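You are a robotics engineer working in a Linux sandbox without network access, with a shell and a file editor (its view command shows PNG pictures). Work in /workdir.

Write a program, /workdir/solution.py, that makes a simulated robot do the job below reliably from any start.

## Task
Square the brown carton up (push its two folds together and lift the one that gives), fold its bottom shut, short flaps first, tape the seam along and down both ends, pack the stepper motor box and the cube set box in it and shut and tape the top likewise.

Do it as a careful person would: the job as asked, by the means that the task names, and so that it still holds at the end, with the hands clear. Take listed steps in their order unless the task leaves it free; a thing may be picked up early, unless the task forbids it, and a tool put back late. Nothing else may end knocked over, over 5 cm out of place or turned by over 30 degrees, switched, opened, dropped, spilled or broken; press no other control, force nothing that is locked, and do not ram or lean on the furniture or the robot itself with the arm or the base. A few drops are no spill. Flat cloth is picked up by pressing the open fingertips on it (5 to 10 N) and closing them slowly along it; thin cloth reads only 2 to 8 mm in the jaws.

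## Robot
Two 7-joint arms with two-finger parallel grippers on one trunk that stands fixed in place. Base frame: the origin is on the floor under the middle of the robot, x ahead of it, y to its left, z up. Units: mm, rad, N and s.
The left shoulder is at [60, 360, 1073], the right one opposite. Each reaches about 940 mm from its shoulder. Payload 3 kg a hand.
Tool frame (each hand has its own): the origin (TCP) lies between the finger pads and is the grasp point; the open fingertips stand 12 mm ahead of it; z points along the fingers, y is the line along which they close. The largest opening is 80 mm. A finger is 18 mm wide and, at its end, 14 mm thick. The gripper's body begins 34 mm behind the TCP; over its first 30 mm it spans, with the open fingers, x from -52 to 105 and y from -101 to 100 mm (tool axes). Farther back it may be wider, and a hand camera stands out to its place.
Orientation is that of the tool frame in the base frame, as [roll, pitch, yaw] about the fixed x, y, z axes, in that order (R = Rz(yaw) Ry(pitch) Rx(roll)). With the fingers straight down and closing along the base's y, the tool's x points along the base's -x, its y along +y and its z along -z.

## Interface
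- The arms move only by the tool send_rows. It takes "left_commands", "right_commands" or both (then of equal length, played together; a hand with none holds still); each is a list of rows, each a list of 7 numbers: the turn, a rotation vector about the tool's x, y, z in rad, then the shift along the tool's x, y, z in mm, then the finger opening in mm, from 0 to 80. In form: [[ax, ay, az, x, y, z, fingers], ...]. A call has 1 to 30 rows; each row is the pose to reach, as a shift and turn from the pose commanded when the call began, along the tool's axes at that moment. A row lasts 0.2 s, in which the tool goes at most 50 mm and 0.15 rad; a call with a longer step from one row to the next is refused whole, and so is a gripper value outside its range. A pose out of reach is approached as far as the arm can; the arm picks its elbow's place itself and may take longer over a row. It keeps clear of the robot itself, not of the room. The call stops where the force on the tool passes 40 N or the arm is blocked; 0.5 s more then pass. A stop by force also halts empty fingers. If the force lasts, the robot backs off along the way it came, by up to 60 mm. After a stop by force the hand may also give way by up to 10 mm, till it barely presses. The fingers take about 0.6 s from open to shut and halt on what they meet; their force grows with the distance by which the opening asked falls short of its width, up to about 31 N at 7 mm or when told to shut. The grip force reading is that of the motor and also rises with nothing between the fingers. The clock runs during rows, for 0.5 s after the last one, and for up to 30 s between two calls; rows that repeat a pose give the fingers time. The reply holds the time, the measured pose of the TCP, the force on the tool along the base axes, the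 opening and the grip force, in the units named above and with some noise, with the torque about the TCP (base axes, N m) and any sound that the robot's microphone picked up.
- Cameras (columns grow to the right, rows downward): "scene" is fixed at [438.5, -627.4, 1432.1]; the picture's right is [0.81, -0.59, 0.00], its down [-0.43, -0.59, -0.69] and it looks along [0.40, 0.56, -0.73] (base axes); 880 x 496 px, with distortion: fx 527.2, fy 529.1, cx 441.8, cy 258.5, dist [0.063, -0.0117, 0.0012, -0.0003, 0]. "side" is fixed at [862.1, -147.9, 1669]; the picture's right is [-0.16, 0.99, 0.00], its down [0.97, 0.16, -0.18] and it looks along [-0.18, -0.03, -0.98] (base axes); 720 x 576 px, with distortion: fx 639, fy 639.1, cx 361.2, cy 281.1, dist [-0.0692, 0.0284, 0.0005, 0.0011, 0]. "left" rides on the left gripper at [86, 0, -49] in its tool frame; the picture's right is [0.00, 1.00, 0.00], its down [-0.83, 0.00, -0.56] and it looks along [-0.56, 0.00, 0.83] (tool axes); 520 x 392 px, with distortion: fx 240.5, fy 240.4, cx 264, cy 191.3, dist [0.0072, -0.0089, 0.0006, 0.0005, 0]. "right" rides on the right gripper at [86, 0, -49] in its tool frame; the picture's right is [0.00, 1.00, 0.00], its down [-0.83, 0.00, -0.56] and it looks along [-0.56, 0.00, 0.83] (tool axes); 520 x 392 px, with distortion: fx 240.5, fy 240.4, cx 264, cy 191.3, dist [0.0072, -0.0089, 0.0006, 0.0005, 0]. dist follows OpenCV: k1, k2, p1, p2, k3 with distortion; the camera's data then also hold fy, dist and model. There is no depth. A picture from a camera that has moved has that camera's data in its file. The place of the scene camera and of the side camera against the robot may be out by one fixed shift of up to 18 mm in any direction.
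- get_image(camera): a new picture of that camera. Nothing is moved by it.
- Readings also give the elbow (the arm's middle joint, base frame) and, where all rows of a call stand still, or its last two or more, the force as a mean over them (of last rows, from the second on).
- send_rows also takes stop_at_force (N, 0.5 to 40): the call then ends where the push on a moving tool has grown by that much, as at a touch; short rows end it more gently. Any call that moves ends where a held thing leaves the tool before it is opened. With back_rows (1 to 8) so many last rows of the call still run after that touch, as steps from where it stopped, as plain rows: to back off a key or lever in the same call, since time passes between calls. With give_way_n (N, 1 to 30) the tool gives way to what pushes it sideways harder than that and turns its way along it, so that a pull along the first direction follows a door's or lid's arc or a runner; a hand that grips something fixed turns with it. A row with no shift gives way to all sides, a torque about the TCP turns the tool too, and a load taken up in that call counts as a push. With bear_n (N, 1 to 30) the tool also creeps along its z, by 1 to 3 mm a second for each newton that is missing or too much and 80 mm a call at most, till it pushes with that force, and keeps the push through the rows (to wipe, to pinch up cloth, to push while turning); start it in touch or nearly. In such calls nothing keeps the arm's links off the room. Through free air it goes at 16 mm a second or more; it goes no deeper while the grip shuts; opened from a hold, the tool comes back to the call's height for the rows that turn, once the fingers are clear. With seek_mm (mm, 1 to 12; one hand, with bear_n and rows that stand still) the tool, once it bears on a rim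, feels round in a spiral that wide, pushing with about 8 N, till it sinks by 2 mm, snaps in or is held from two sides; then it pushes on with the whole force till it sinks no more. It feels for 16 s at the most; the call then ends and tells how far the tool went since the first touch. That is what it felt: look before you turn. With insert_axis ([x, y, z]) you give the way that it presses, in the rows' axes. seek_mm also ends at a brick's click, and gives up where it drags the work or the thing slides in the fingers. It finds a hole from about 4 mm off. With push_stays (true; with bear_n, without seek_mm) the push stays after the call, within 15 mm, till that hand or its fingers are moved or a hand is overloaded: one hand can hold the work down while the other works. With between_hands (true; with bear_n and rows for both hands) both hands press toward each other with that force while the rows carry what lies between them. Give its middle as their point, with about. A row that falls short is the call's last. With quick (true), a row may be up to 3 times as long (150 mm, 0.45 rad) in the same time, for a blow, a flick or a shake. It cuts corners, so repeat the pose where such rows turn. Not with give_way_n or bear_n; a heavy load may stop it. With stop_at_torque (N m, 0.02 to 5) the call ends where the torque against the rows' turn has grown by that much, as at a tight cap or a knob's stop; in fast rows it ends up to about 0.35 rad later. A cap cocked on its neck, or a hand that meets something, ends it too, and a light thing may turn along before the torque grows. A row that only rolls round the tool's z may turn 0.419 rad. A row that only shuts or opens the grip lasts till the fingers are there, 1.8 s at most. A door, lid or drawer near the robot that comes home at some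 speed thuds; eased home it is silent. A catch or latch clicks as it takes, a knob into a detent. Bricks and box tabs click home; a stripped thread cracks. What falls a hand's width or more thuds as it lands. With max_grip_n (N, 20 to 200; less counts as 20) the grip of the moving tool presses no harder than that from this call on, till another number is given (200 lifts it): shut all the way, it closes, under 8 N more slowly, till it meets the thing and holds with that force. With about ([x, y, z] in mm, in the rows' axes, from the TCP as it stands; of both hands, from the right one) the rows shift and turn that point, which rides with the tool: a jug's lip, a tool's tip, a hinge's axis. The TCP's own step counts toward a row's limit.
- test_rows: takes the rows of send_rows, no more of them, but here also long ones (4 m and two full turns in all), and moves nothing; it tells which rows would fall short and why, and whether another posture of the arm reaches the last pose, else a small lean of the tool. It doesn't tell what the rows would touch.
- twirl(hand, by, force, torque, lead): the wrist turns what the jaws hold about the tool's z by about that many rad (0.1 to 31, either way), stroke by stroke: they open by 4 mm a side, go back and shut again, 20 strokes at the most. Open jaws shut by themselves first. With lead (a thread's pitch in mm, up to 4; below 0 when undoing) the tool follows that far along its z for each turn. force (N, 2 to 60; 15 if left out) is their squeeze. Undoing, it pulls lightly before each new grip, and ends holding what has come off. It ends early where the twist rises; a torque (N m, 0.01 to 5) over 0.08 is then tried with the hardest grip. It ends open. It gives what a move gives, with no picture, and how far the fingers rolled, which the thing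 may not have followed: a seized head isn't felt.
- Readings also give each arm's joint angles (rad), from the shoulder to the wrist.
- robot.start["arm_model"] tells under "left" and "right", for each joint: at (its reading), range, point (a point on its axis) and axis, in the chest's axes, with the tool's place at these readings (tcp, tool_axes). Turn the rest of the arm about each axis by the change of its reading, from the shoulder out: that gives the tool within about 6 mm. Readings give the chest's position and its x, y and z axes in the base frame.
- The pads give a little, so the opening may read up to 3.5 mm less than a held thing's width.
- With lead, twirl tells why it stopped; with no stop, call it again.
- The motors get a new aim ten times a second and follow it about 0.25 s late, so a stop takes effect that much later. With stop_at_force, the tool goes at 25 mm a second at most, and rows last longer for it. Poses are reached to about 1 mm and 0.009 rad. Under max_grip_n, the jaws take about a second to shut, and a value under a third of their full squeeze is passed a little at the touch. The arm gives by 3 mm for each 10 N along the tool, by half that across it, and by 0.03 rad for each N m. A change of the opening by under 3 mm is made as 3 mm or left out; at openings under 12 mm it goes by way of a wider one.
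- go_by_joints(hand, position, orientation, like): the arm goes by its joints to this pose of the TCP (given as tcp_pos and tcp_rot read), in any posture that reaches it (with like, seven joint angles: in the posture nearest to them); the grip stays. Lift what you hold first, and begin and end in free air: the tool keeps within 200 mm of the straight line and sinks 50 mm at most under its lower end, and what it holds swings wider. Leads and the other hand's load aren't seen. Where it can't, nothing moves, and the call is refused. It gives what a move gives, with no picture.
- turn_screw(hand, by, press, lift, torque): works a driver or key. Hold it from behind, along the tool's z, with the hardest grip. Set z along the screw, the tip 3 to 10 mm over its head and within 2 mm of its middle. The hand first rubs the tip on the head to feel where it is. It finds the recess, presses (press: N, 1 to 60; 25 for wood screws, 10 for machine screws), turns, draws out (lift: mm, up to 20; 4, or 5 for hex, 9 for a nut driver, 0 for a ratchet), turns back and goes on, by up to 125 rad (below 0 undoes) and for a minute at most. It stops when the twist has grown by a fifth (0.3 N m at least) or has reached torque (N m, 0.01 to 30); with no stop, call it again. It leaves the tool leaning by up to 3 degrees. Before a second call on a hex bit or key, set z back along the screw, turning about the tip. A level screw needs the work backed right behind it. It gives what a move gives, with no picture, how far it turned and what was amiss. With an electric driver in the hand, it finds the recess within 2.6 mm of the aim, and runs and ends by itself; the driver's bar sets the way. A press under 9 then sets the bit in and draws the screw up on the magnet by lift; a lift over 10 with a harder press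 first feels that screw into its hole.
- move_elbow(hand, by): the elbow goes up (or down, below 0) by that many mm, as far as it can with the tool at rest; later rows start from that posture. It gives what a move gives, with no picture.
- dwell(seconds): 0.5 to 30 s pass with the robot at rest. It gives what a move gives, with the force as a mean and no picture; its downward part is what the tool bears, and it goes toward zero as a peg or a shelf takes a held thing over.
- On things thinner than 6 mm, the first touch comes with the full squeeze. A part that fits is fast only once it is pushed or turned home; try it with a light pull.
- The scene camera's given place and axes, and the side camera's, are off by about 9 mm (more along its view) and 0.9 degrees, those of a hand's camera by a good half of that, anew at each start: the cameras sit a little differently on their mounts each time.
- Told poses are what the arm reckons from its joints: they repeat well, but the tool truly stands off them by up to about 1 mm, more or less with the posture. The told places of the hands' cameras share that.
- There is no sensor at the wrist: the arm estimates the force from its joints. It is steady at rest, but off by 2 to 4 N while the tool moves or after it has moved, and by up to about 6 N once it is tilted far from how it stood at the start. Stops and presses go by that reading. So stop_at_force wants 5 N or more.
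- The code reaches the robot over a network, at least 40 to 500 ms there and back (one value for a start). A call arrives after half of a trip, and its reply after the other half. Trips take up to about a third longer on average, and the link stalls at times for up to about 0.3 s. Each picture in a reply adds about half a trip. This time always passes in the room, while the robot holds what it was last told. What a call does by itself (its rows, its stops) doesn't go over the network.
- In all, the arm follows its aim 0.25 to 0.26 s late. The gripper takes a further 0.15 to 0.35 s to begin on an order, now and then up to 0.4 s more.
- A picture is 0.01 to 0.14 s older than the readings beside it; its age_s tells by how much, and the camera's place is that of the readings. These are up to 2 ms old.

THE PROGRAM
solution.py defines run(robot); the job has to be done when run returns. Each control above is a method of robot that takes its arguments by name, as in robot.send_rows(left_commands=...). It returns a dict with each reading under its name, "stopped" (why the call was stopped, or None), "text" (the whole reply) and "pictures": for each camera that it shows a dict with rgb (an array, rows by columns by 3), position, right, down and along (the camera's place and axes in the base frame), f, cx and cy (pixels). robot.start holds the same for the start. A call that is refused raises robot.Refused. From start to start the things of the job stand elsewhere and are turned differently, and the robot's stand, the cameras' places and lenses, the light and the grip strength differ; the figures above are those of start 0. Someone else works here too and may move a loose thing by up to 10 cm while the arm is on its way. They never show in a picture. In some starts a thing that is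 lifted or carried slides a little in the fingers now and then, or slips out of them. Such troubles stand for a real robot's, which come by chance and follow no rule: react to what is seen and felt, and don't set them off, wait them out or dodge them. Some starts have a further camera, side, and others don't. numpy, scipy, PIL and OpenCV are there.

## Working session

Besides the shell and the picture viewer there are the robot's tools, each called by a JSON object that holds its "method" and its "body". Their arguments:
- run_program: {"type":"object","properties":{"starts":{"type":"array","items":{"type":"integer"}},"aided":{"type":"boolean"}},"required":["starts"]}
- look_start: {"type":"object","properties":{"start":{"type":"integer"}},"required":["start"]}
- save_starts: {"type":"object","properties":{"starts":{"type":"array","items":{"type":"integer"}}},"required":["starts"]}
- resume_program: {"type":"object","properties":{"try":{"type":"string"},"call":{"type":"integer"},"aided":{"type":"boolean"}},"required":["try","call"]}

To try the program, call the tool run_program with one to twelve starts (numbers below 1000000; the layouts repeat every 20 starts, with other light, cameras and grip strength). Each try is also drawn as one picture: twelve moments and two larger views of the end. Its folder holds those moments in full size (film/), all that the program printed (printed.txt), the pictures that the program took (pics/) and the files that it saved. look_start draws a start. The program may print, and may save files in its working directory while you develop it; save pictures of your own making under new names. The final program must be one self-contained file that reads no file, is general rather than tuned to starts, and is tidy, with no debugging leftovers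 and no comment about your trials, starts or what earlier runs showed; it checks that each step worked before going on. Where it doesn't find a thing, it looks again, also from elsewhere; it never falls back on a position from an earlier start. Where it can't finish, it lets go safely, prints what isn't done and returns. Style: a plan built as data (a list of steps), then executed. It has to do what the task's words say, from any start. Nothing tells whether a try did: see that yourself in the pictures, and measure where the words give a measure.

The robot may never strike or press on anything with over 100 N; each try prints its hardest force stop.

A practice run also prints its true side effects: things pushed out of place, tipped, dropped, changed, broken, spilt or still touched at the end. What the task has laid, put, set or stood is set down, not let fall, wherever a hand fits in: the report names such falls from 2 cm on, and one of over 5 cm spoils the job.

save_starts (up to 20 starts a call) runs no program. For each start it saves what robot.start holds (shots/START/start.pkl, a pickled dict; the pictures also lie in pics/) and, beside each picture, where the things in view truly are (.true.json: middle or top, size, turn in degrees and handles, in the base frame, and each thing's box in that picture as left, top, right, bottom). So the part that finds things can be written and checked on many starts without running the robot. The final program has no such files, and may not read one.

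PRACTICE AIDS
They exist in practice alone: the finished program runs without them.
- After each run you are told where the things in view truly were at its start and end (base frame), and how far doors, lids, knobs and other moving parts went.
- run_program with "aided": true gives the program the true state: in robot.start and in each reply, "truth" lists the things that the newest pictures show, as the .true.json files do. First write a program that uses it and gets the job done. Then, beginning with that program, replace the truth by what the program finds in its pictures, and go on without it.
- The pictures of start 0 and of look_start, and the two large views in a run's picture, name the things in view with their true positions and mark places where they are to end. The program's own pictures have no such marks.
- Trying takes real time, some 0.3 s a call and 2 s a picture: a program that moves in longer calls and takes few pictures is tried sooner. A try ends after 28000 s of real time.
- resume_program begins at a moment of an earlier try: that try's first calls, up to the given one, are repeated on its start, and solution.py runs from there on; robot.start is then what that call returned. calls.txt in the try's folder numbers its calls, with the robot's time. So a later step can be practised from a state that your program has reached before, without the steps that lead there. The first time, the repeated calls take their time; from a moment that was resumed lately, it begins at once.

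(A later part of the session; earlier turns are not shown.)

View /workdir/tmp/m0.png

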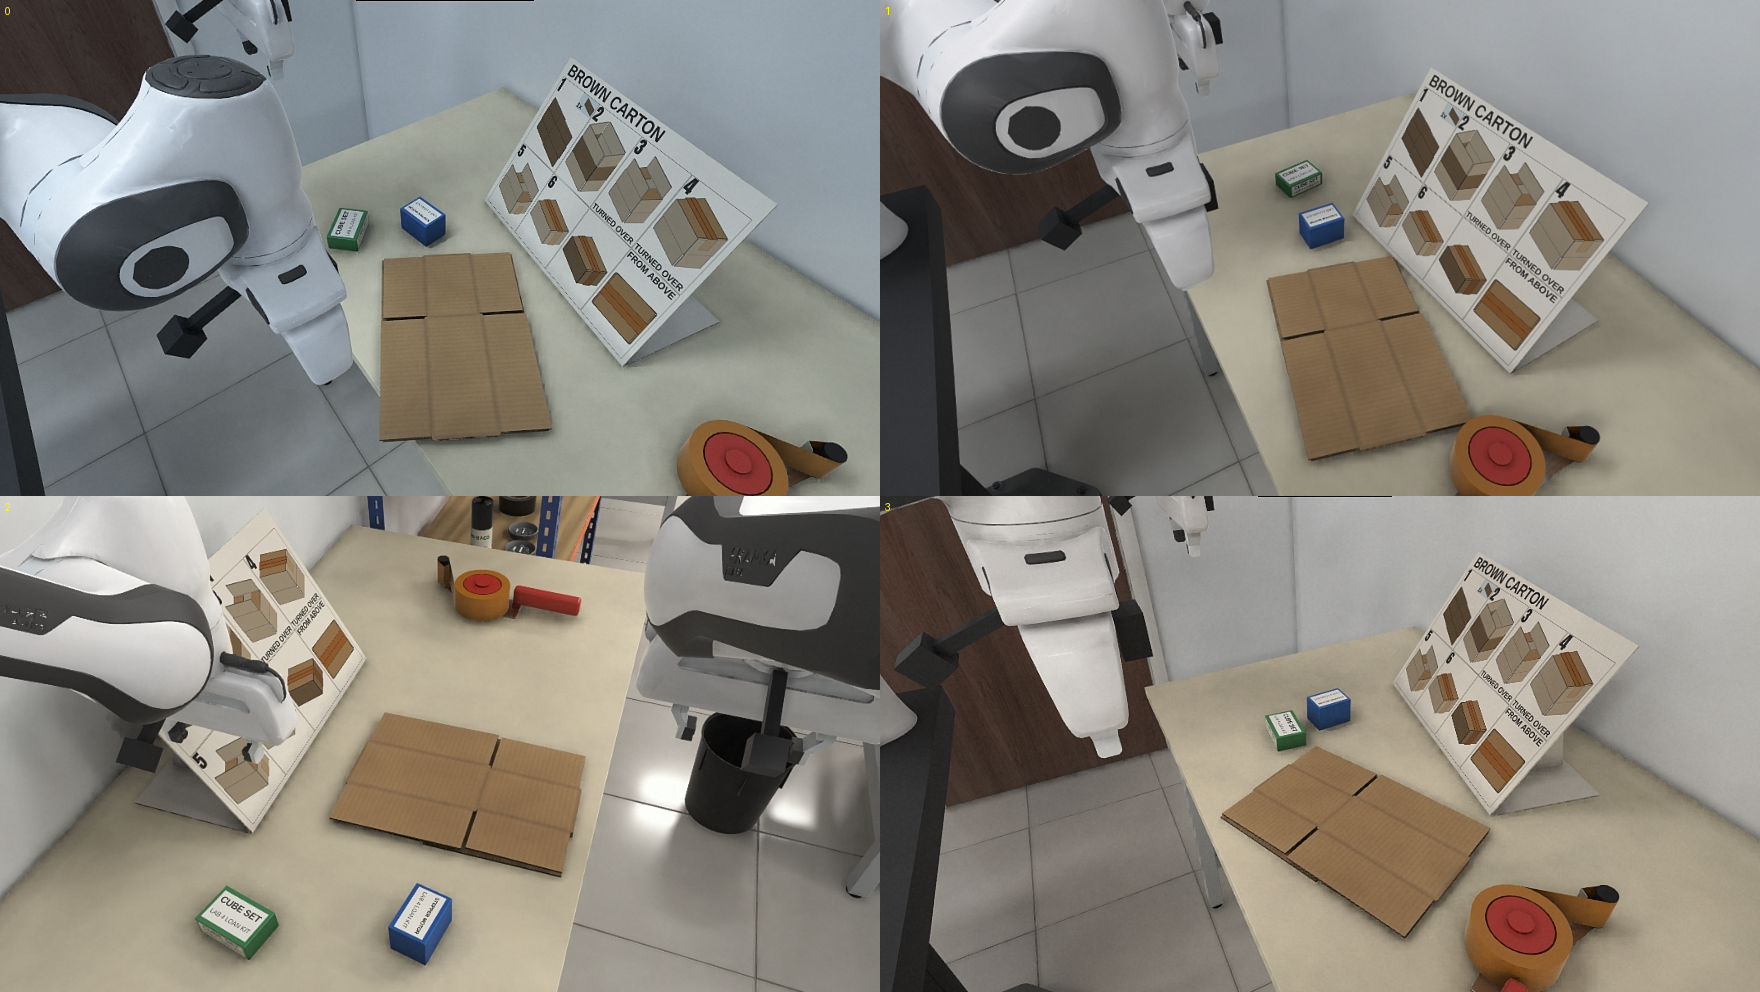

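View /workdir/tmp/m1.png

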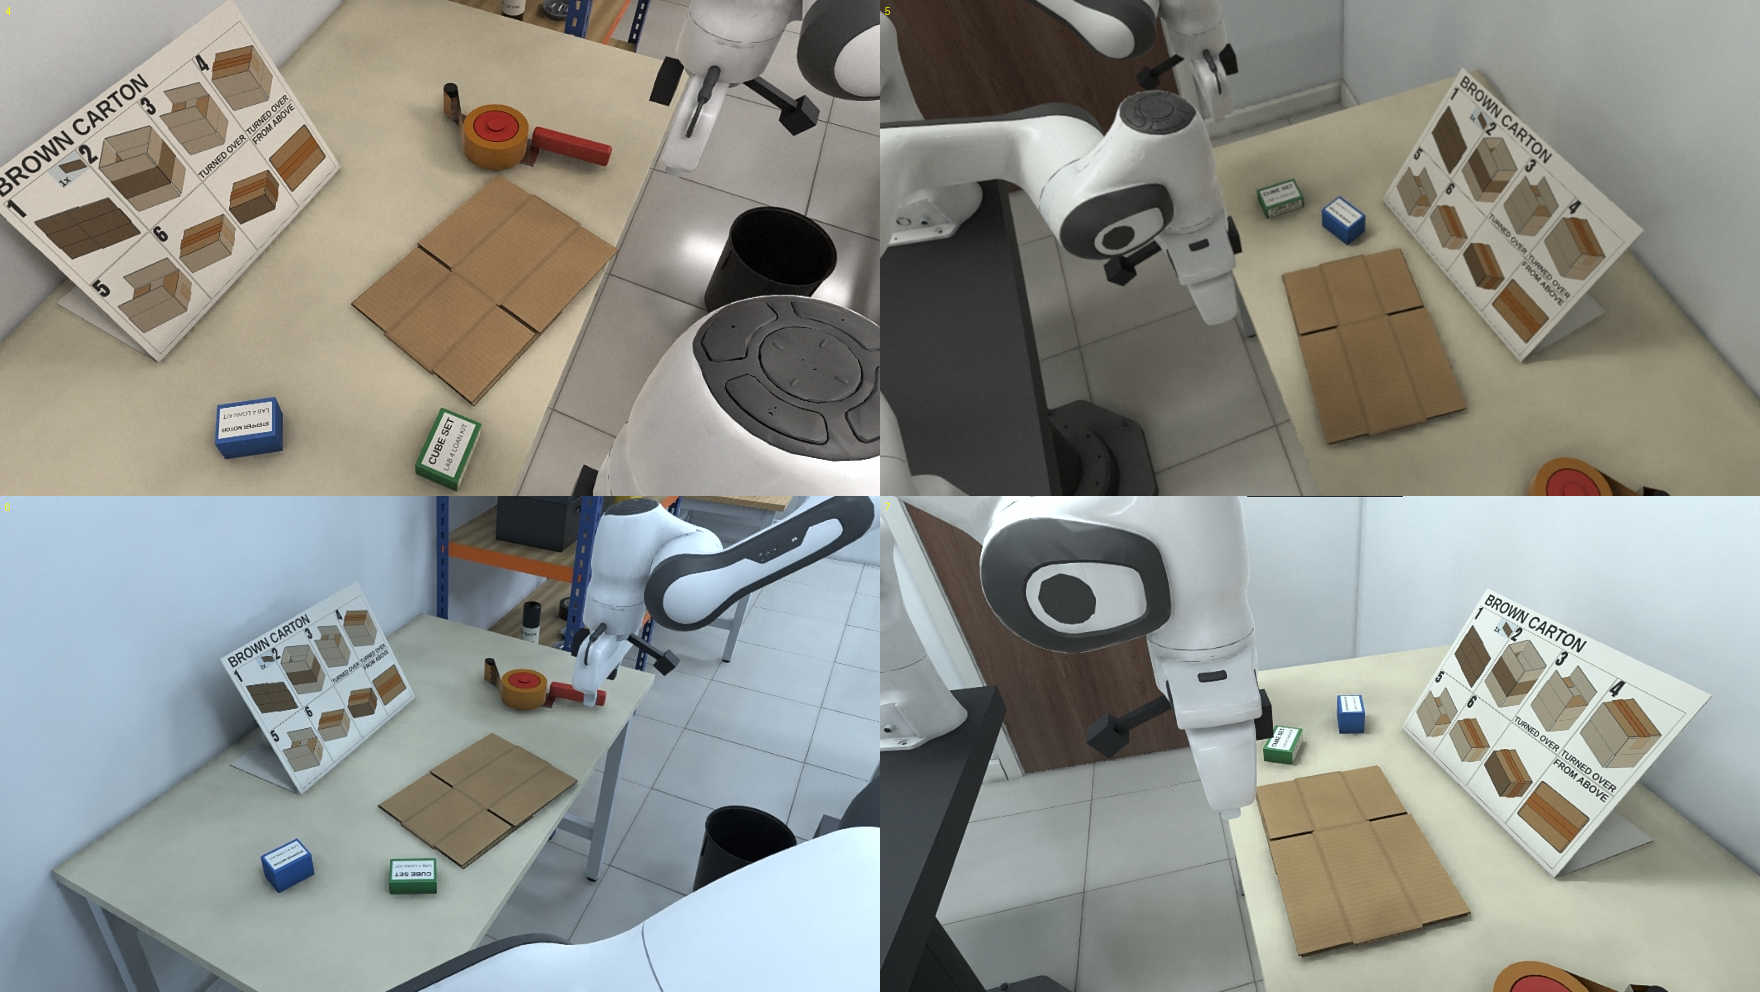

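View /workdir/tmp/m2.png

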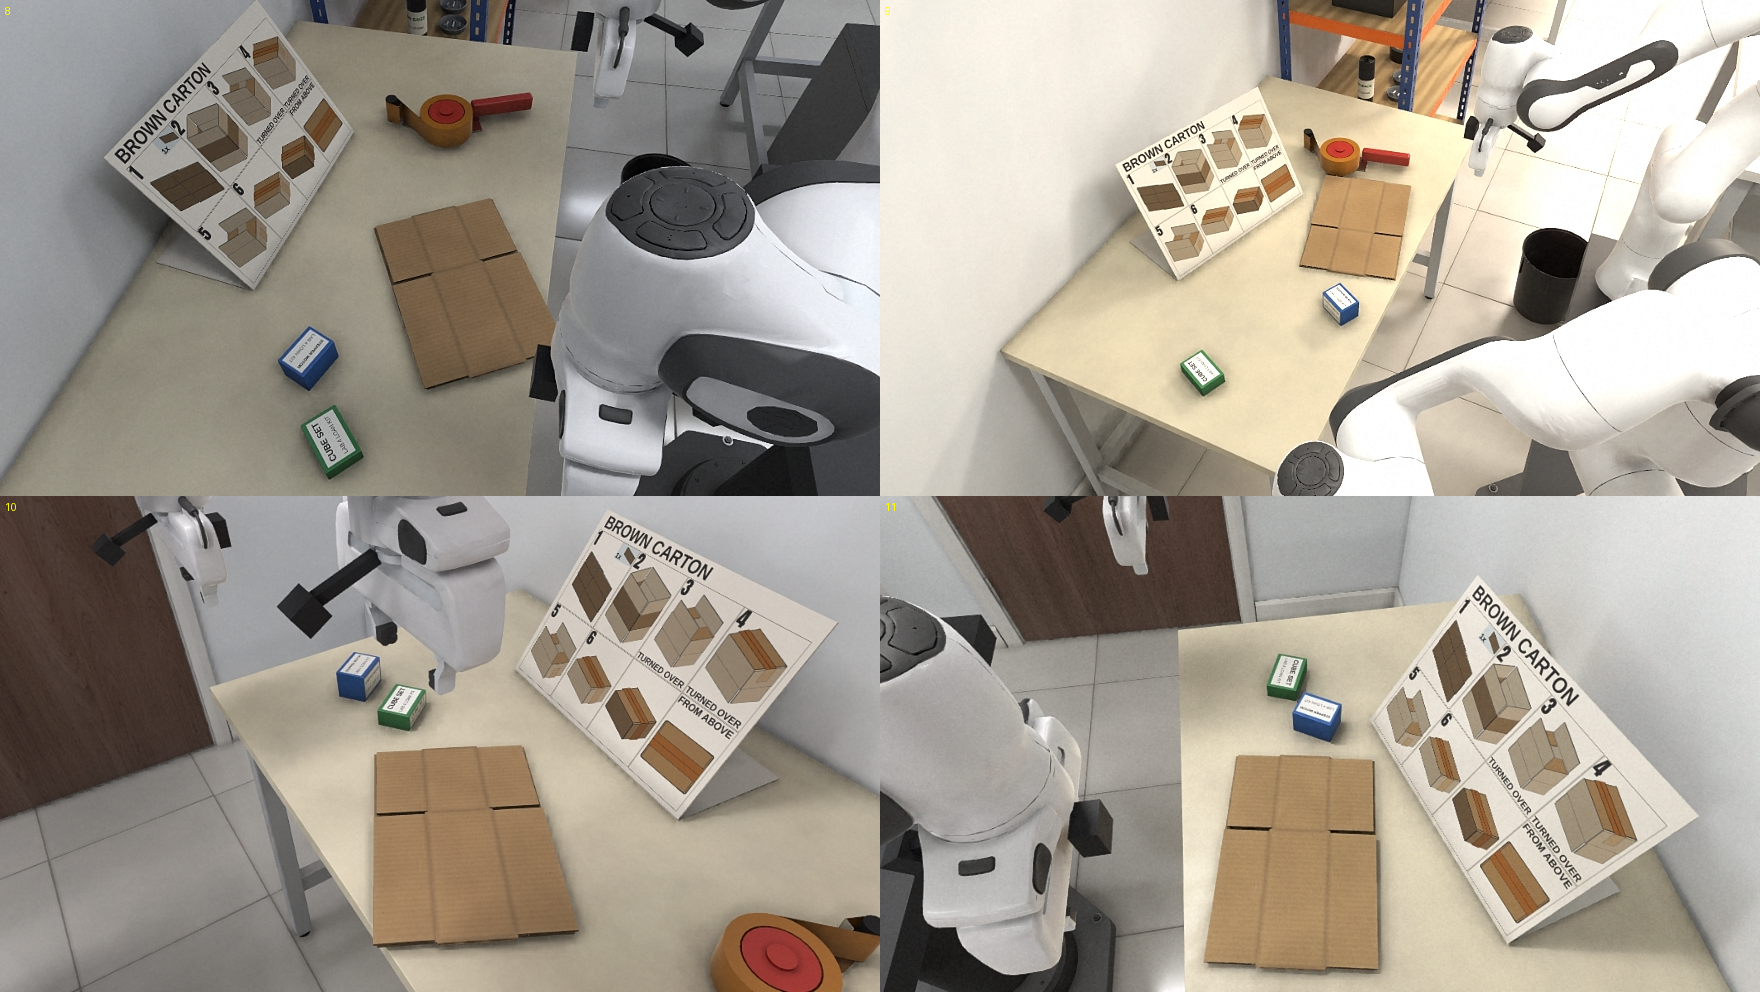

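```bash
cd /workdir; python3 -c "
import pickle, numpy as np, json
from PIL import Image, ImageDraw
ims=[]
for s in range(20):
    d=pickle.load(open(f'shots/{s}/start.pkl','rb'))
    p=d['pictures']['side']
    print(s,p['position'],p['along'],p['rgb'].shape, d['pictures']['left']['rgb'].shape, d['pictures']['left']['f'])
    im=Image.fromarray(p['rgb']).resize((480,384)); ImageDraw.Draw(im).text((5,5),str(s),fill=(255,255,0)); ims.append(im)
W=Image.new('RGB',(480*4,384*5))
for i in range(20):
    W.paste(ims[i],((i%4)*480,(i//4)*384))
W.save(f'tmp/side.png')
"
```

```text
0 [ 862.1 -147.9 1669. ] [-0.1772 -0.0295 -0.9837] (576, 720, 3) (392, 520, 3) 240.5
1 [ 449.6  -90.  1695.6] [ 0.3116 -0.0357 -0.9495] (576, 720, 3) (392, 520, 3) 240.5
2 [ 635.5 -170.8 1730.7] [ 0.012   0.2266 -0.9739] (576, 720, 3) (392, 520, 3) 240.5
3 [ 524.9   95.4 1655.4] [ 0.2539 -0.2974 -0.9204] (576, 720, 3) (392, 520, 3) 240.5
4 [ 529.1 -218.9 1726.1] [ 0.2917  0.1981 -0.9358] (576, 720, 3) (392, 520, 3) 240.5
5 [ 450.8 -112.8 1642.8] [ 0.3079 -0.0443 -0.9504] (576, 720, 3) (392, 520, 3) 240.5
6 [ 507.1  104.3 1923.7] [ 0.3154 -0.1821 -0.9313] (576, 720, 3) (392, 520, 3) 240.5
7 [ 543.   -61.8 1689.4] [ 0.2416 -0.0302 -0.9699] (576, 720, 3) (392, 520, 3) 240.5
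8 [ 548.7 -137.  1724.4] [ 0.2264  0.0241 -0.9737] (576, 720, 3) (392, 520, 3) 240.5
9 [ 414.   -17.8 1903.4] [ 0.2387 -0.0448 -0.9701] (576, 720, 3) (392, 520, 3) 240.5
10 [ 574.2   -9.6 1711.6] [ 0.186   0.0253 -0.9822] (576, 720, 3) (392, 520, 3) 240.5
11 [ 255.9   18.8 1965.4] [ 0.4021 -0.0197 -0.9154] (576, 720, 3) (392, 520, 3) 240.5
12 [ 389.3   44.4 1643.1] [ 0.379  -0.1566 -0.912 ] (576, 720, 3) (392, 520, 3) 240.5
13 [ 445.5  171.1 2021.8] [ 0.2904 -0.2962 -0.9099] (576, 720, 3) (392, 520, 3) 240.5
14 [ 553.    15.  1686.8] [ 0.2068 -0.3317 -0.9204] (576, 720, 3) (392, 520, 3) 240.5
15 [ 547.    50.4 1768.5] [ 0.2419 -0.0056 -0.9703] (576, 720, 3) (392, 520, 3) 240.5
16 [ 5.8630e+02 -7.0000e-01  1.7056e+03] [ 0.1093 -0.1701 -0.9794] (576, 720, 3) (392, 520, 3) 240.5
17 [ 567.3   25.1 1717.8] [ 0.1824 -0.1156 -0.9764] (576, 720, 3) (392, 520, 3) 240.5
18 [ 384.  -215.7 1698.3] [ 0.377   0.0881 -0.922 ] (576, 720, 3) (392, 520, 3) 240.5
19 [ 530.8   74.4 1650.8] [ 0.2214 -0.3217 -0.9206] (576, 720, 3) (392, 520, 3) 240.5
```

View /workdir/tmp/side.png

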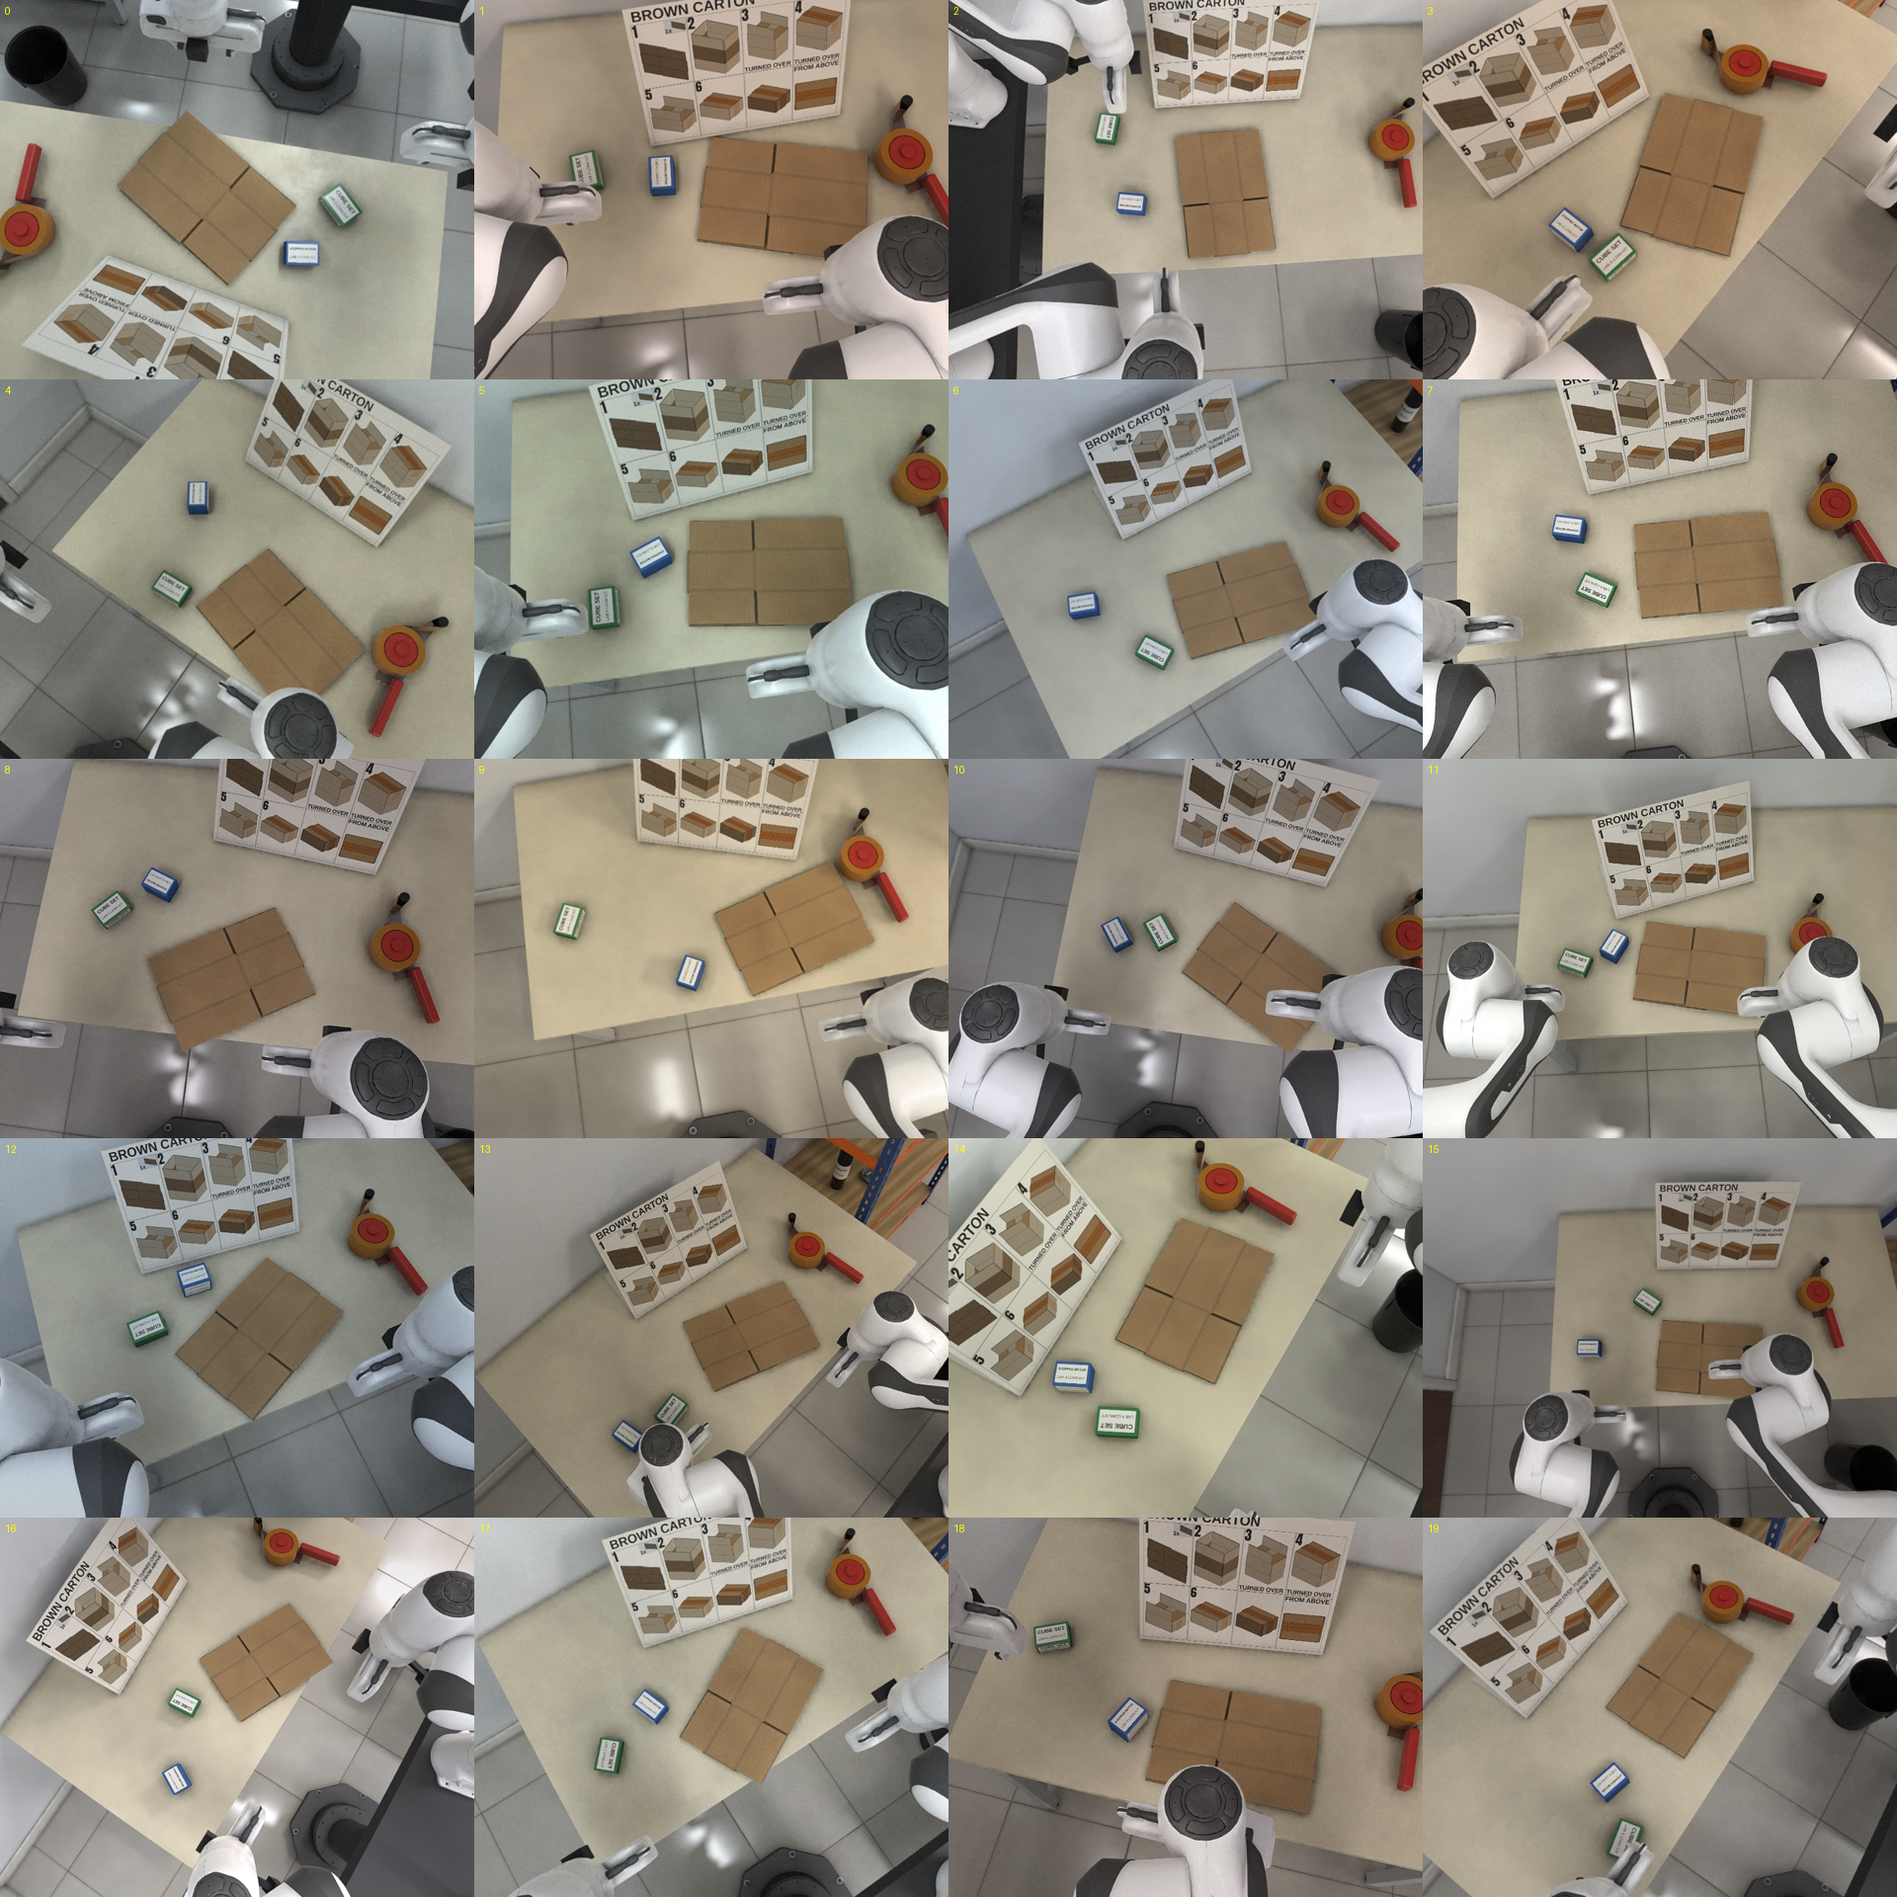

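```bash
cd /workdir; python3 -c "
import pickle, numpy as np, json
from PIL import Image, ImageDraw
def P(s,c): return Image.fromarray(pickle.load(open(f'shots/{s}/start.pkl','rb'))['pictures'][c]['rgb'])
W=Image.new('RGB',(1600,1400))
W.paste(P(4,'scene').crop((0,0,350,370)).resize((875,925),Image.LANCZOS),(0,0))
W.paste(P(4,'scene').crop((425,70,625,185)).resize((720,414),Image.LANCZOS),(880,0))
W.paste(P(8,'scene').crop((370,70,550,170)).resize((720,400),Image.LANCZOS),(880,420))
W.paste(P(3,'scene').crop((560,370,760,496)).resize((720,454),Image.LANCZOS),(880,830))
W.paste(P(3,'side').crop((400,30,630,155)).resize((870,473),Image.LANCZOS),(0,927))
W.save('tmp/z.png')
"
```

```text
(no output)
```

View /workdir/tmp/z.png

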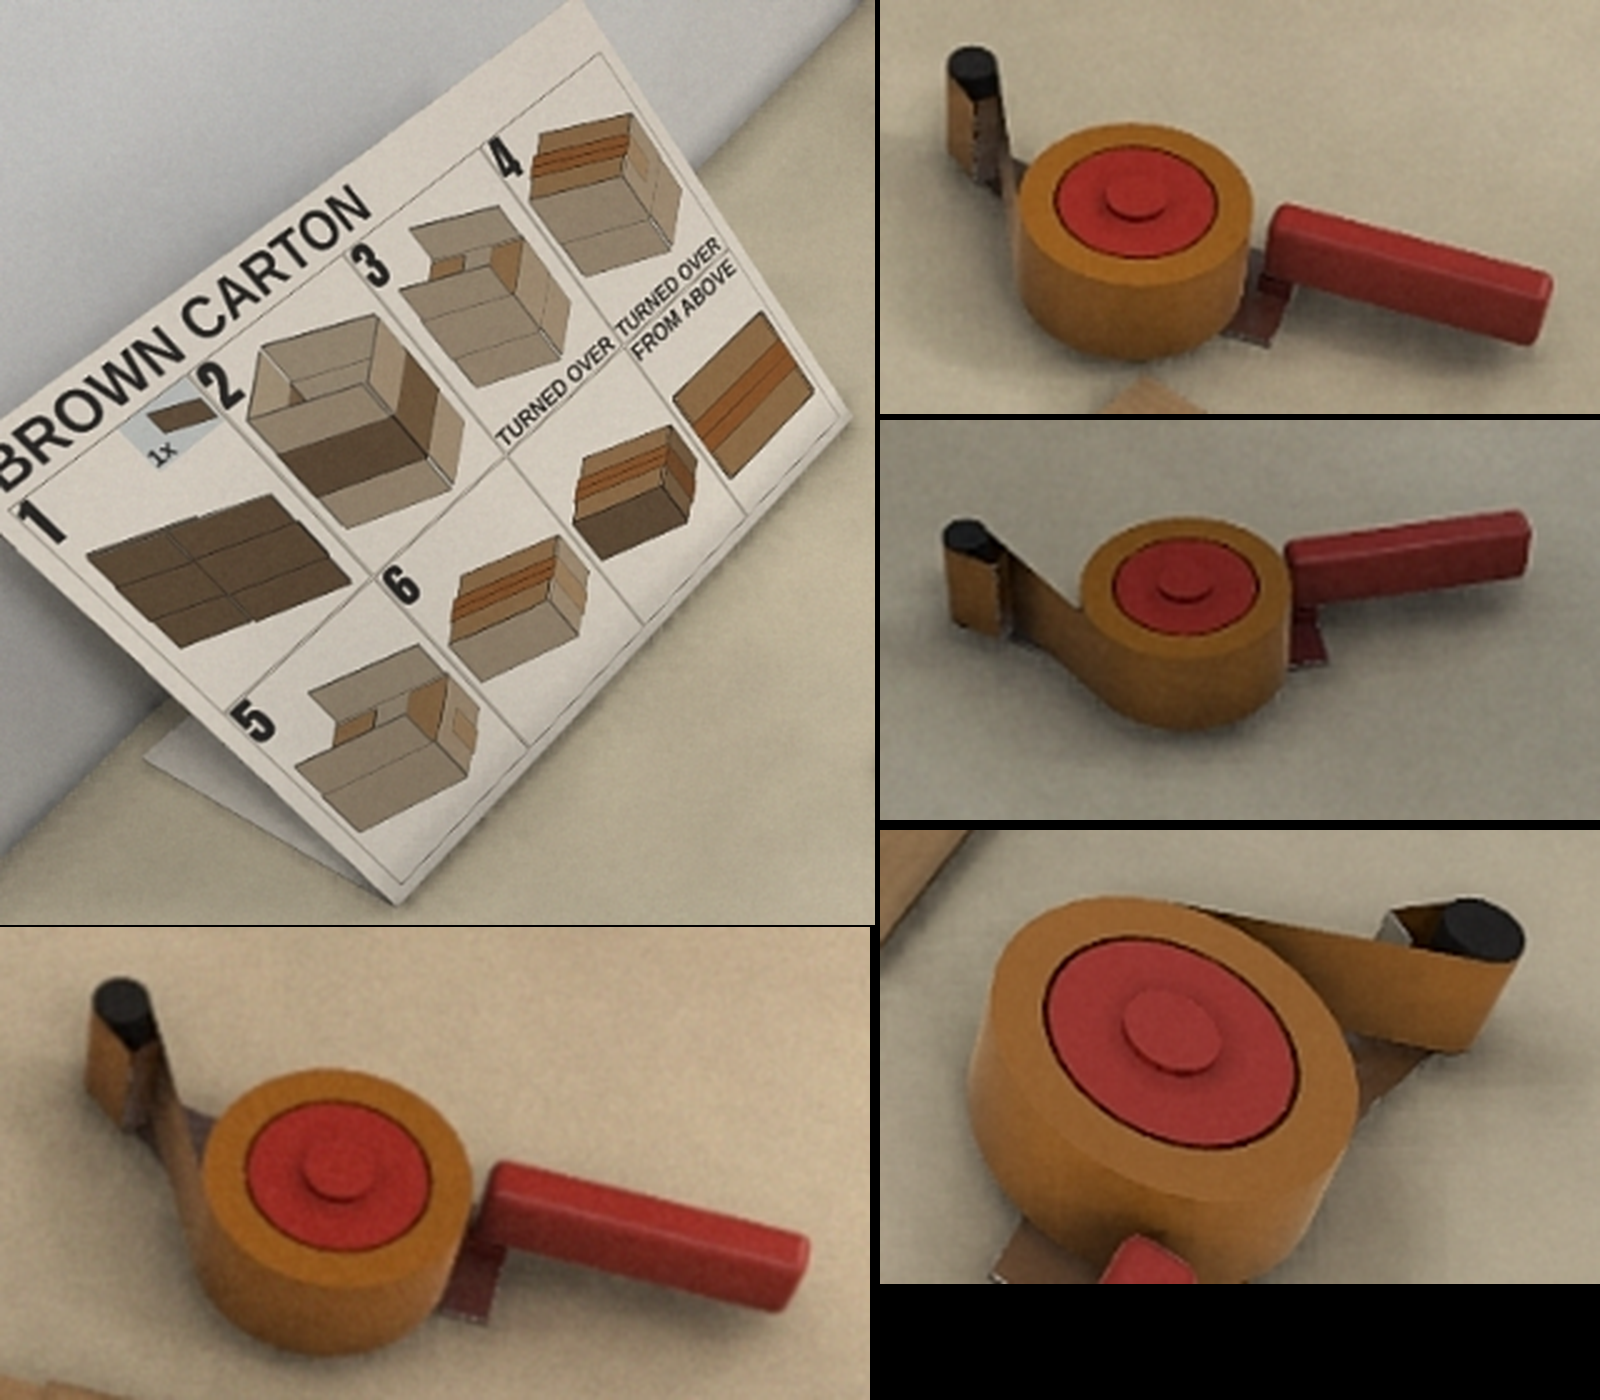

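```bash
mkdir -p /workdir/src /workdir/exp; cd /workdir
cat > src/base0.py <<'EOF'
import time
import numpy as np
import cv2
from scipy.spatial.transform import Rotation as Rot, Slerp

X, Y, Z = np.eye(3)
def unit(v):
    v = np.asarray(v, float); return v / np.linalg.norm(v)
def pose(p, R=np.eye(3)):
    T = np.eye(4); T[:3, :3] = R; T[:3, 3] = p; return T
def rot(axis, deg):
    return Rot.from_rotvec(unit(axis) * np.radians(deg)).as_matrix()
def axes(z, x=None, y=None):
    z = unit(z)
    if x is not None:
        y = unit(np.cross(z, x))
    x = unit(np.cross(y, z))
    return np.column_stack([x, np.cross(z, x), z])
def inv(T): return np.linalg.inv(T)
def about(point, axis, deg):
    R = rot(axis, deg); return pose(np.asarray(point) - R @ point, R)
def blend(A, B, s):
    r = Rot.from_matrix(A[:3, :3].T @ B[:3, :3]).as_rotvec()
    return pose(A[:3, 3] + s * (B[:3, 3] - A[:3, 3]), A[:3, :3] @ Rot.from_rotvec(r * s).as_matrix())
def gap(A, B):
    return np.linalg.norm(A[:3, 3] - B[:3, 3]), Rot.from_matrix(A[:3, :3].T @ B[:3, :3]).magnitude()
DOWN = axes(-Z, x=-X)
HANDS = ('left', 'right')

class Bot:
    def __init__(s, robot):
        s.r = robot; s.last = robot.start; s.n = 0
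        s.cmd = {h: s.at(h) for h in HANDS}
        s.grip = {h: float(np.clip(s.last[h + '_opening'], 0, 80)) for h in HANDS}
        s.truth = {}
        s.note(s.last)
    def note(s, rep):
        for t in rep.get('truth', []) or []:
            s.truth[t['name']] = t
    def at(s, h):
        return pose(s.last[h + '_tcp_pos'], Rot.from_euler('xyz', s.last[h + '_tcp_rot']).as_matrix())
    def force(s, h): return np.array(s.last[h + '_contact_force'])
    def q(s, h): return np.array(s.last[h + '_joint angles'])
    def show(s, tag=''):
        r = s.last
        print(f"[{s.n}] {tag} t={r['time']}", 'STOP ' + str(r['stopped']) if r.get('stopped') else '')
        for h in HANDS:
            print('   ', h[0], r[h + '_tcp_pos'], 'F', r[h + '_contact_force'], 'T', r[h + '_wrist_torque'], 'o', r[h + '_opening'], 'err', np.round(s.at(h)[:3, 3] - s.cmd[h][:3, 3], 1), round(gap(s.at(h), s.cmd[h])[1], 3))
    def rows(s, paths, grips=None, **kw):
        n = max(len(p) for p in paths.values())
        for a in range(0, n, 30):
            args = {}; ends = {}
            for h, p in paths.items():
                seg = [p[min(i, len(p) - 1)] for i in range(a, min(a + 30, n))]
                Ti = inv(s.cmd[h]); rows = []
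                for i, T in enumerate(seg):
                    D = Ti @ T
                    g = (grips or {}).get(h, s.grip[h])
                    if np.ndim(g): g = g[min(a + i, len(g) - 1)]
                    rows.append([*map(float, Rot.from_matrix(D[:3, :3]).as_rotvec()), *map(float, D[:3, 3]), float(g)])
                args[h + '_commands'] = rows; ends[h] = seg[-1]; s.grip[h] = rows[-1][-1]
            rep = s.r.send_rows(**args, **kw); s.n += 1
            s.last = rep; s.note(rep)
            if rep['stopped']:
                for h in paths: s.cmd[h] = s.at(h)
                print('stopped:', rep['stopped'])
                return False
            s.cmd.update(ends)
        return True
    def move(s, step=40, turn=0.13, grips=None, hold=0, **kw):
        goals = {h: kw.pop(h) for h in HANDS if h in kw}
        goals = {h: (g if isinstance(g, list) else [g]) for h, g in goals.items()}
        m = max(len(g) for g in goals.values())
        cur = {h: s.cmd[h] for h in goals}; paths = {h: [] for h in goals}
        for k in range(m):
            tg = {h: g[min(k, len(g) - 1)] for h, g in goals.items()}
            n = max(1, *[int(np.ceil(max(gap(cur[h], tg[h])[0] / step, gap(cur[h], tg[h])[1] / turn))) for h in goals])
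            for h in goals:
                paths[h] += [blend(cur[h], tg[h], (i + 1) / n) for i in range(n)]
            cur = tg
        for h in goals: paths[h] += [paths[h][-1]] * hold
        return s.rows(paths, grips, **kw)
    def jaws(s, n=4, **g):
        kw = {k: g.pop(k) for k in list(g) if k not in HANDS}
        return s.rows({h: [s.cmd[h]] * n for h in g}, g, **kw)
    def joints(s, h, T, like=None):
        kw = {} if like is None else {'like': [float(v) for v in like]}
        s.last = s.r.go_by_joints(hand=h, position=[float(v) for v in T[:3, 3]], orientation=[float(v) for v in Rot.from_matrix(T[:3, :3]).as_euler('xyz')], **kw); s.n += 1
        s.cmd[h] = T if not s.last['stopped'] else s.at(h)
    def pic(s, cam):
        rep = s.r.get_image(camera=cam); s.n += 1; s.note(rep)
        return rep['pictures'][cam]
def look_pose(eye, target, up):
    """Tool pose that puts the hand camera at eye looking at target."""
    Rc = np.column_stack([[0, 1, 0], [-0.8262, 0, -0.5634], [-0.5634, 0, 0.8262]])
    a = unit(np.subtract(target, eye)); r = unit(np.cross(a, up)); d = np.cross(a, r)
    R = np.column_stack([r, d, a]) @ Rc.T
    return pose(np.asarray(eye) - R @ [86, 0, -49], R)
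EOF
cat > exp/e1.py <<'EOF'
def run(robot):
    b = Bot(robot)
    t0=time.time()
    G = np.array([804., -451, 769])
    b.move(right=pose([700,-451,1000],DOWN)); print(b.last['text']); print(list(b.last.keys()), list(b.last['pictures'].keys()), time.time()-t0)
    r=robot.get_image(camera='right'); print(r['text'], list(r.keys()))
    for p in ([760,-451,880],[850,-451,870],[900,-410,850]):
        b.move(right=pose(p,DOWN)); b.show(); b.pic('right')
    b.move(right=pose([850,-410,900],DOWN))
    for yaw,p in ((-60,[890,-400,860]),(-110,[890,-400,860]),(0,[850,-400,900]),(60,[890,-400,860]),(100,[890,-400,860])):
        b.move(right=pose(p,rot(Z,yaw)@DOWN)); b.show(); b.pic('right'); print(b.q('right'))
    b.move(right=pose([700,-451,1000],DOWN))
    b.move(left=look_pose([760,-50,1080],[1080,-130,870],Z)@pose([0,0,0],np.eye(3)) if 0 else pose([760,-50,1000],rot(Y,-20)@DOWN)); b.show(); b.pic('left')
    print(time.time()-t0)
EOF
cat > mk.sh <<'EOF'
#!/bin/bash
cat "$@" > /workdir/solution.py
EOF
chmod +x mk.sh; ./mk.sh src/base0.py exp/e1.py
```

```text
(no output)
```

{"method": "run_program", "body": {"starts": [4], "aided": true}}

```text
start 4: the program ran to its end; ended at 29 s after 22 calls; force stops 0; side effects: none; picture: runs/002_start4/film.png
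truly, at the start (base frame, mm): brown carton middle [761.0, -119.0, 742.0], turned -106.0 degrees; stepper motor box middle [909.0, 163.0, 765.0], turned 34.0 degrees; brown carton inside top [723.0, -108.0, 813.0], turned -106.0 degrees; cube set box middle [679.0, 76.0, 755.0], turned -87.0 degrees; brown carton back bottom flap middle [644.0, -231.0, 751.0], turned to 0.0 degrees (shut 90.0, open 0.0); brown carton right bottom flap middle [639.0, -261.0, 744.0], turned to -0.0 degrees (shut 90.0, open 0.0); brown carton back wall middle [722.0, -254.0, 751.0], turned to 178.0 degrees (shut 90.0, open 0.0); brown carton front bottom flap middle [683.0, -97.0, 742.0], turned to 0.0 degrees (shut 90.0, open 0.0); brown carton back top flap middle [800.0, -276.0, 751.0], turned to 0.0 degrees (shut 90.0, open 0.0); brown carton left bottom flap middle [695.0, -69.0, 748.0], turned to 0.0 degrees (shut 90.0, open 0.0); brown carton left wall middle [769.0, -91.0, 748.0], turned to 2.0 degrees (shut 90.0, open 0.0); red tape gun middle [804.0, -451.0, 769.0], turned 4.0 degrees; brown carton front top flap middle [839.0, -142.0, 742.0], turned to 0.0 degrees (shut 90.0, open 0.0); brown carton left top flap middle [843.0, -112.0, 748.0], turned to 0.0 degrees (shut 90.0, open 0.0)
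truly, at the end (base frame, mm): brown carton middle [761.0, -119.0, 742.0], turned -106.0 degrees; stepper motor box middle [909.0, 163.0, 765.0], turned 34.0 degrees; brown carton inside top [723.0, -108.0, 813.0], turned -106.0 degrees; cube set box middle [679.0, 76.0, 755.0], turned -87.0 degrees; brown carton left wall middle [769.0, -91.0, 748.0], turned to 2.0 degrees (shut 90.0, open 0.0); brown carton left bottom flap middle [695.0, -69.0, 748.0], turned to 0.0 degrees (shut 90.0, open 0.0); brown carton left top flap middle [843.0, -112.0, 748.0], turned to 0.0 degrees (shut 90.0, open 0.0); brown carton front bottom flap middle [683.0, -97.0, 742.0], turned to 0.0 degrees (shut 90.0, open 0.0); brown carton front top flap middle [839.0, -142.0, 742.0], turned to 0.0 degrees (shut 90.0, open 0.0); red tape gun middle [804.0, -451.0, 769.0], turned 4.0 degrees; brown carton back wall middle [722.0, -254.0, 751.0], turned to 178.0 degrees (shut 90.0, open 0.0); brown carton back bottom flap middle [644.0, -231.0, 751.0], turned to 0.0 degrees (shut 90.0, open 0.0); brown carton right wall middle [713.0, -283.0, 744.0], turned to 2.0 degrees (shut 90.0, open 0.0); brown carton back top flap middle [800.0, -276.0, 751.0], turned to 0.0 degrees (shut 90.0, open 0.0); brown carton right top flap middle [788.0, -304.0, 744.0], turned to -0.0 degrees (shut 90.0, open 0.0); brown carton right bottom flap middle [639.0, -261.0, 744.0], turned to -0.0 degrees (shut 90.0, open 0.0)
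truly, parts that move: brown carton back bottom flap turns from 90 (shut) to 0 (open) degrees: 0 at the start, 0 to 0 on the way, 0 at the end; brown carton right bottom flap turns from 90 (shut) to 0 (open) degrees: -0 at the start, -0 to -0 on the way, -0 at the end; brown carton back wall turns from 90 (shut) to 0 (open) degrees: 178 at the start, 178 to 178 on the way, 178 at the end; brown carton front bottom flap turns from 90 (shut) to 0 (open) degrees: 0 at the start, 0 to 0 on the way, 0 at the end; brown carton back top flap turns from 90 (shut) to 0 (open) degrees: 0 at the start, 0 to 0 on the way, 0 at the end; brown carton left bottom flap turns from 90 (shut) to 0 (open) degrees: 0 at the start, 0 to 0 on the way, 0 at the end; brown carton left wall turns from 90 (shut) to 0 (open) degrees: 2 at the start, 2 to 2 on the way, 2 at the end; brown carton front top flap turns from 90 (shut) to 0 (open) degrees: 0 at the start, 0 to 0 on the way, 0 at the end
 angles', 'right_elbow', "right joints allow a turn about the tool's z of", 'chest position', 'chest axes', 'truth', 'pictures'] [] 1.3842527866363525
taken ['stopped', 'text', 'taken', 'truth', 'pictures']
[2]  t=3.6 
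    l [484.1, 202.0, 1067.3] F [-0.4, 0.0, -0.7] T [0.07, -0.03, -0.12] o 79.9 err [-0.3  0.1  0.1] 0.0
    r [760.3, -451.1, 881.2] F [-1.7, -1.3, -0.1] T [-0.01, -0.17, -0.04] o 79.9 err [ 0.3 -0.1  1.2] 0.002
[4]  t=5.3 
    l [484.5, 201.9, 1067.3] F [-1.4, -0.4, -1.3] T [0.09, -0.22, -0.12] o 79.9 err [0.1 0.  0.1] 0.0
    r [850.1, -450.8, 869.3] F [-2.1, -1.2, -2.4] T [0.11, 0.04, 0.02] o 79.9 err [ 0.1  0.2 -0.7] 0.002
[6]  t=6.7 
    l [484.5, 201.9, 1067.2] F [-1.4, 0.3, -1.2] T [-0.1, -0.28, -0.15] o 79.9 err [0.1 0.  0. ] 0.0
    r [863.8, -438.3, 863.8] F [-1.9, 0.3, -1.3] T [-0.11, -0.07, 0.07] o 79.9 err [-36.2 -28.3  13.8] 0.002
[9]  t=11.0 
    l [484.4, 202.0, 1067.3] F [-1.3, 0.6, -0.5] T [-0.08, -0.35, -0.12] o 79.9 err [0.  0.1 0.1] 0.0
    r [853.6, -428.4, 874.5] F [-2.9, -0.7, -0.3] T [0.05, -0.18, -0.01] o 79.9 err [-36.4 -28.4  14.5] 0.004
[-0.003  1.127 -0.18   0.801  0.171  1.227  0.908]
[11]  t=13.3 
    l [484.4, 202.0, 1067.3] F [-1.2, 0.2, -0.4] T [-0.02, -0.37, -0.09] o 79.9 err [0.  0.1 0.1] 0.0
    r [853.8, -428.6, 874.3] F [-3.5, -0.4, -0.1] T [-0.04, -0.14, -0.07] o 79.9 err [-36.2 -28.6  14.3] 0.004
[ 0.045  1.138 -0.29   0.799  0.279  1.234  1.751]
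[13]  t=17.3 
    l [484.6, 201.9, 1067.2] F [-1.1, 0.8, -0.2] T [-0.06, -0.33, -0.11] o 79.9 err [0.2 0.  0. ] 0.0
    r [813.3, -428.7, 914.1] F [-3.5, 0.0, -0.7] T [-0.11, -0.3, 0.01] o 79.9 err [-36.7 -28.7  14.1] 0.003
[-0.087  0.833 -0.005  1.218  0.003  1.089 -0.096]
[15]  t=20.0 
    l [484.3, 201.9, 1067.3] F [-1.4, 0.6, 0.6] T [-0.05, -0.24, -0.11] o 79.9 err [-0.1  0.   0.1] 0.0
    r [853.4, -428.5, 874.3] F [-2.2, -1.4, -2.0] T [0.09, 0.0, -0.02] o 79.9 err [-36.6 -28.5  14.3] 0.003
[-0.159  1.119  0.154  0.813 -0.145  1.218 -1.089]
[17]  t=22.3 
    l [484.4, 202.0, 1067.2] F [-1.4, 0.5, 0.1] T [-0.07, -0.22, -0.12] o 79.9 err [0.  0.1 0. ] 0.0
    r [853.6, -428.5, 874.2] F [-2.5, 0.1, -0.6] T [-0.18, -0.33, -0.1] o 79.9 err [-36.4 -28.5  14.2] 0.006
[-0.197  1.129  0.243  0.806 -0.236  1.227 -1.761]
[20]  t=28.7 
    l [760.0, -49.7, 1000.1] F [-2.1, 0.8, 0.8] T [-0.11, -0.02, -0.13] o 79.9 err [0.  0.3 0.1] 0.007
    r [663.1, -479.4, 1014.1] F [-3.0, -0.2, -2.0] T [-0.13, -0.17, -0.05] o 79.9 err [-36.9 -28.4  14.1] 0.006
34.66975474357605
```

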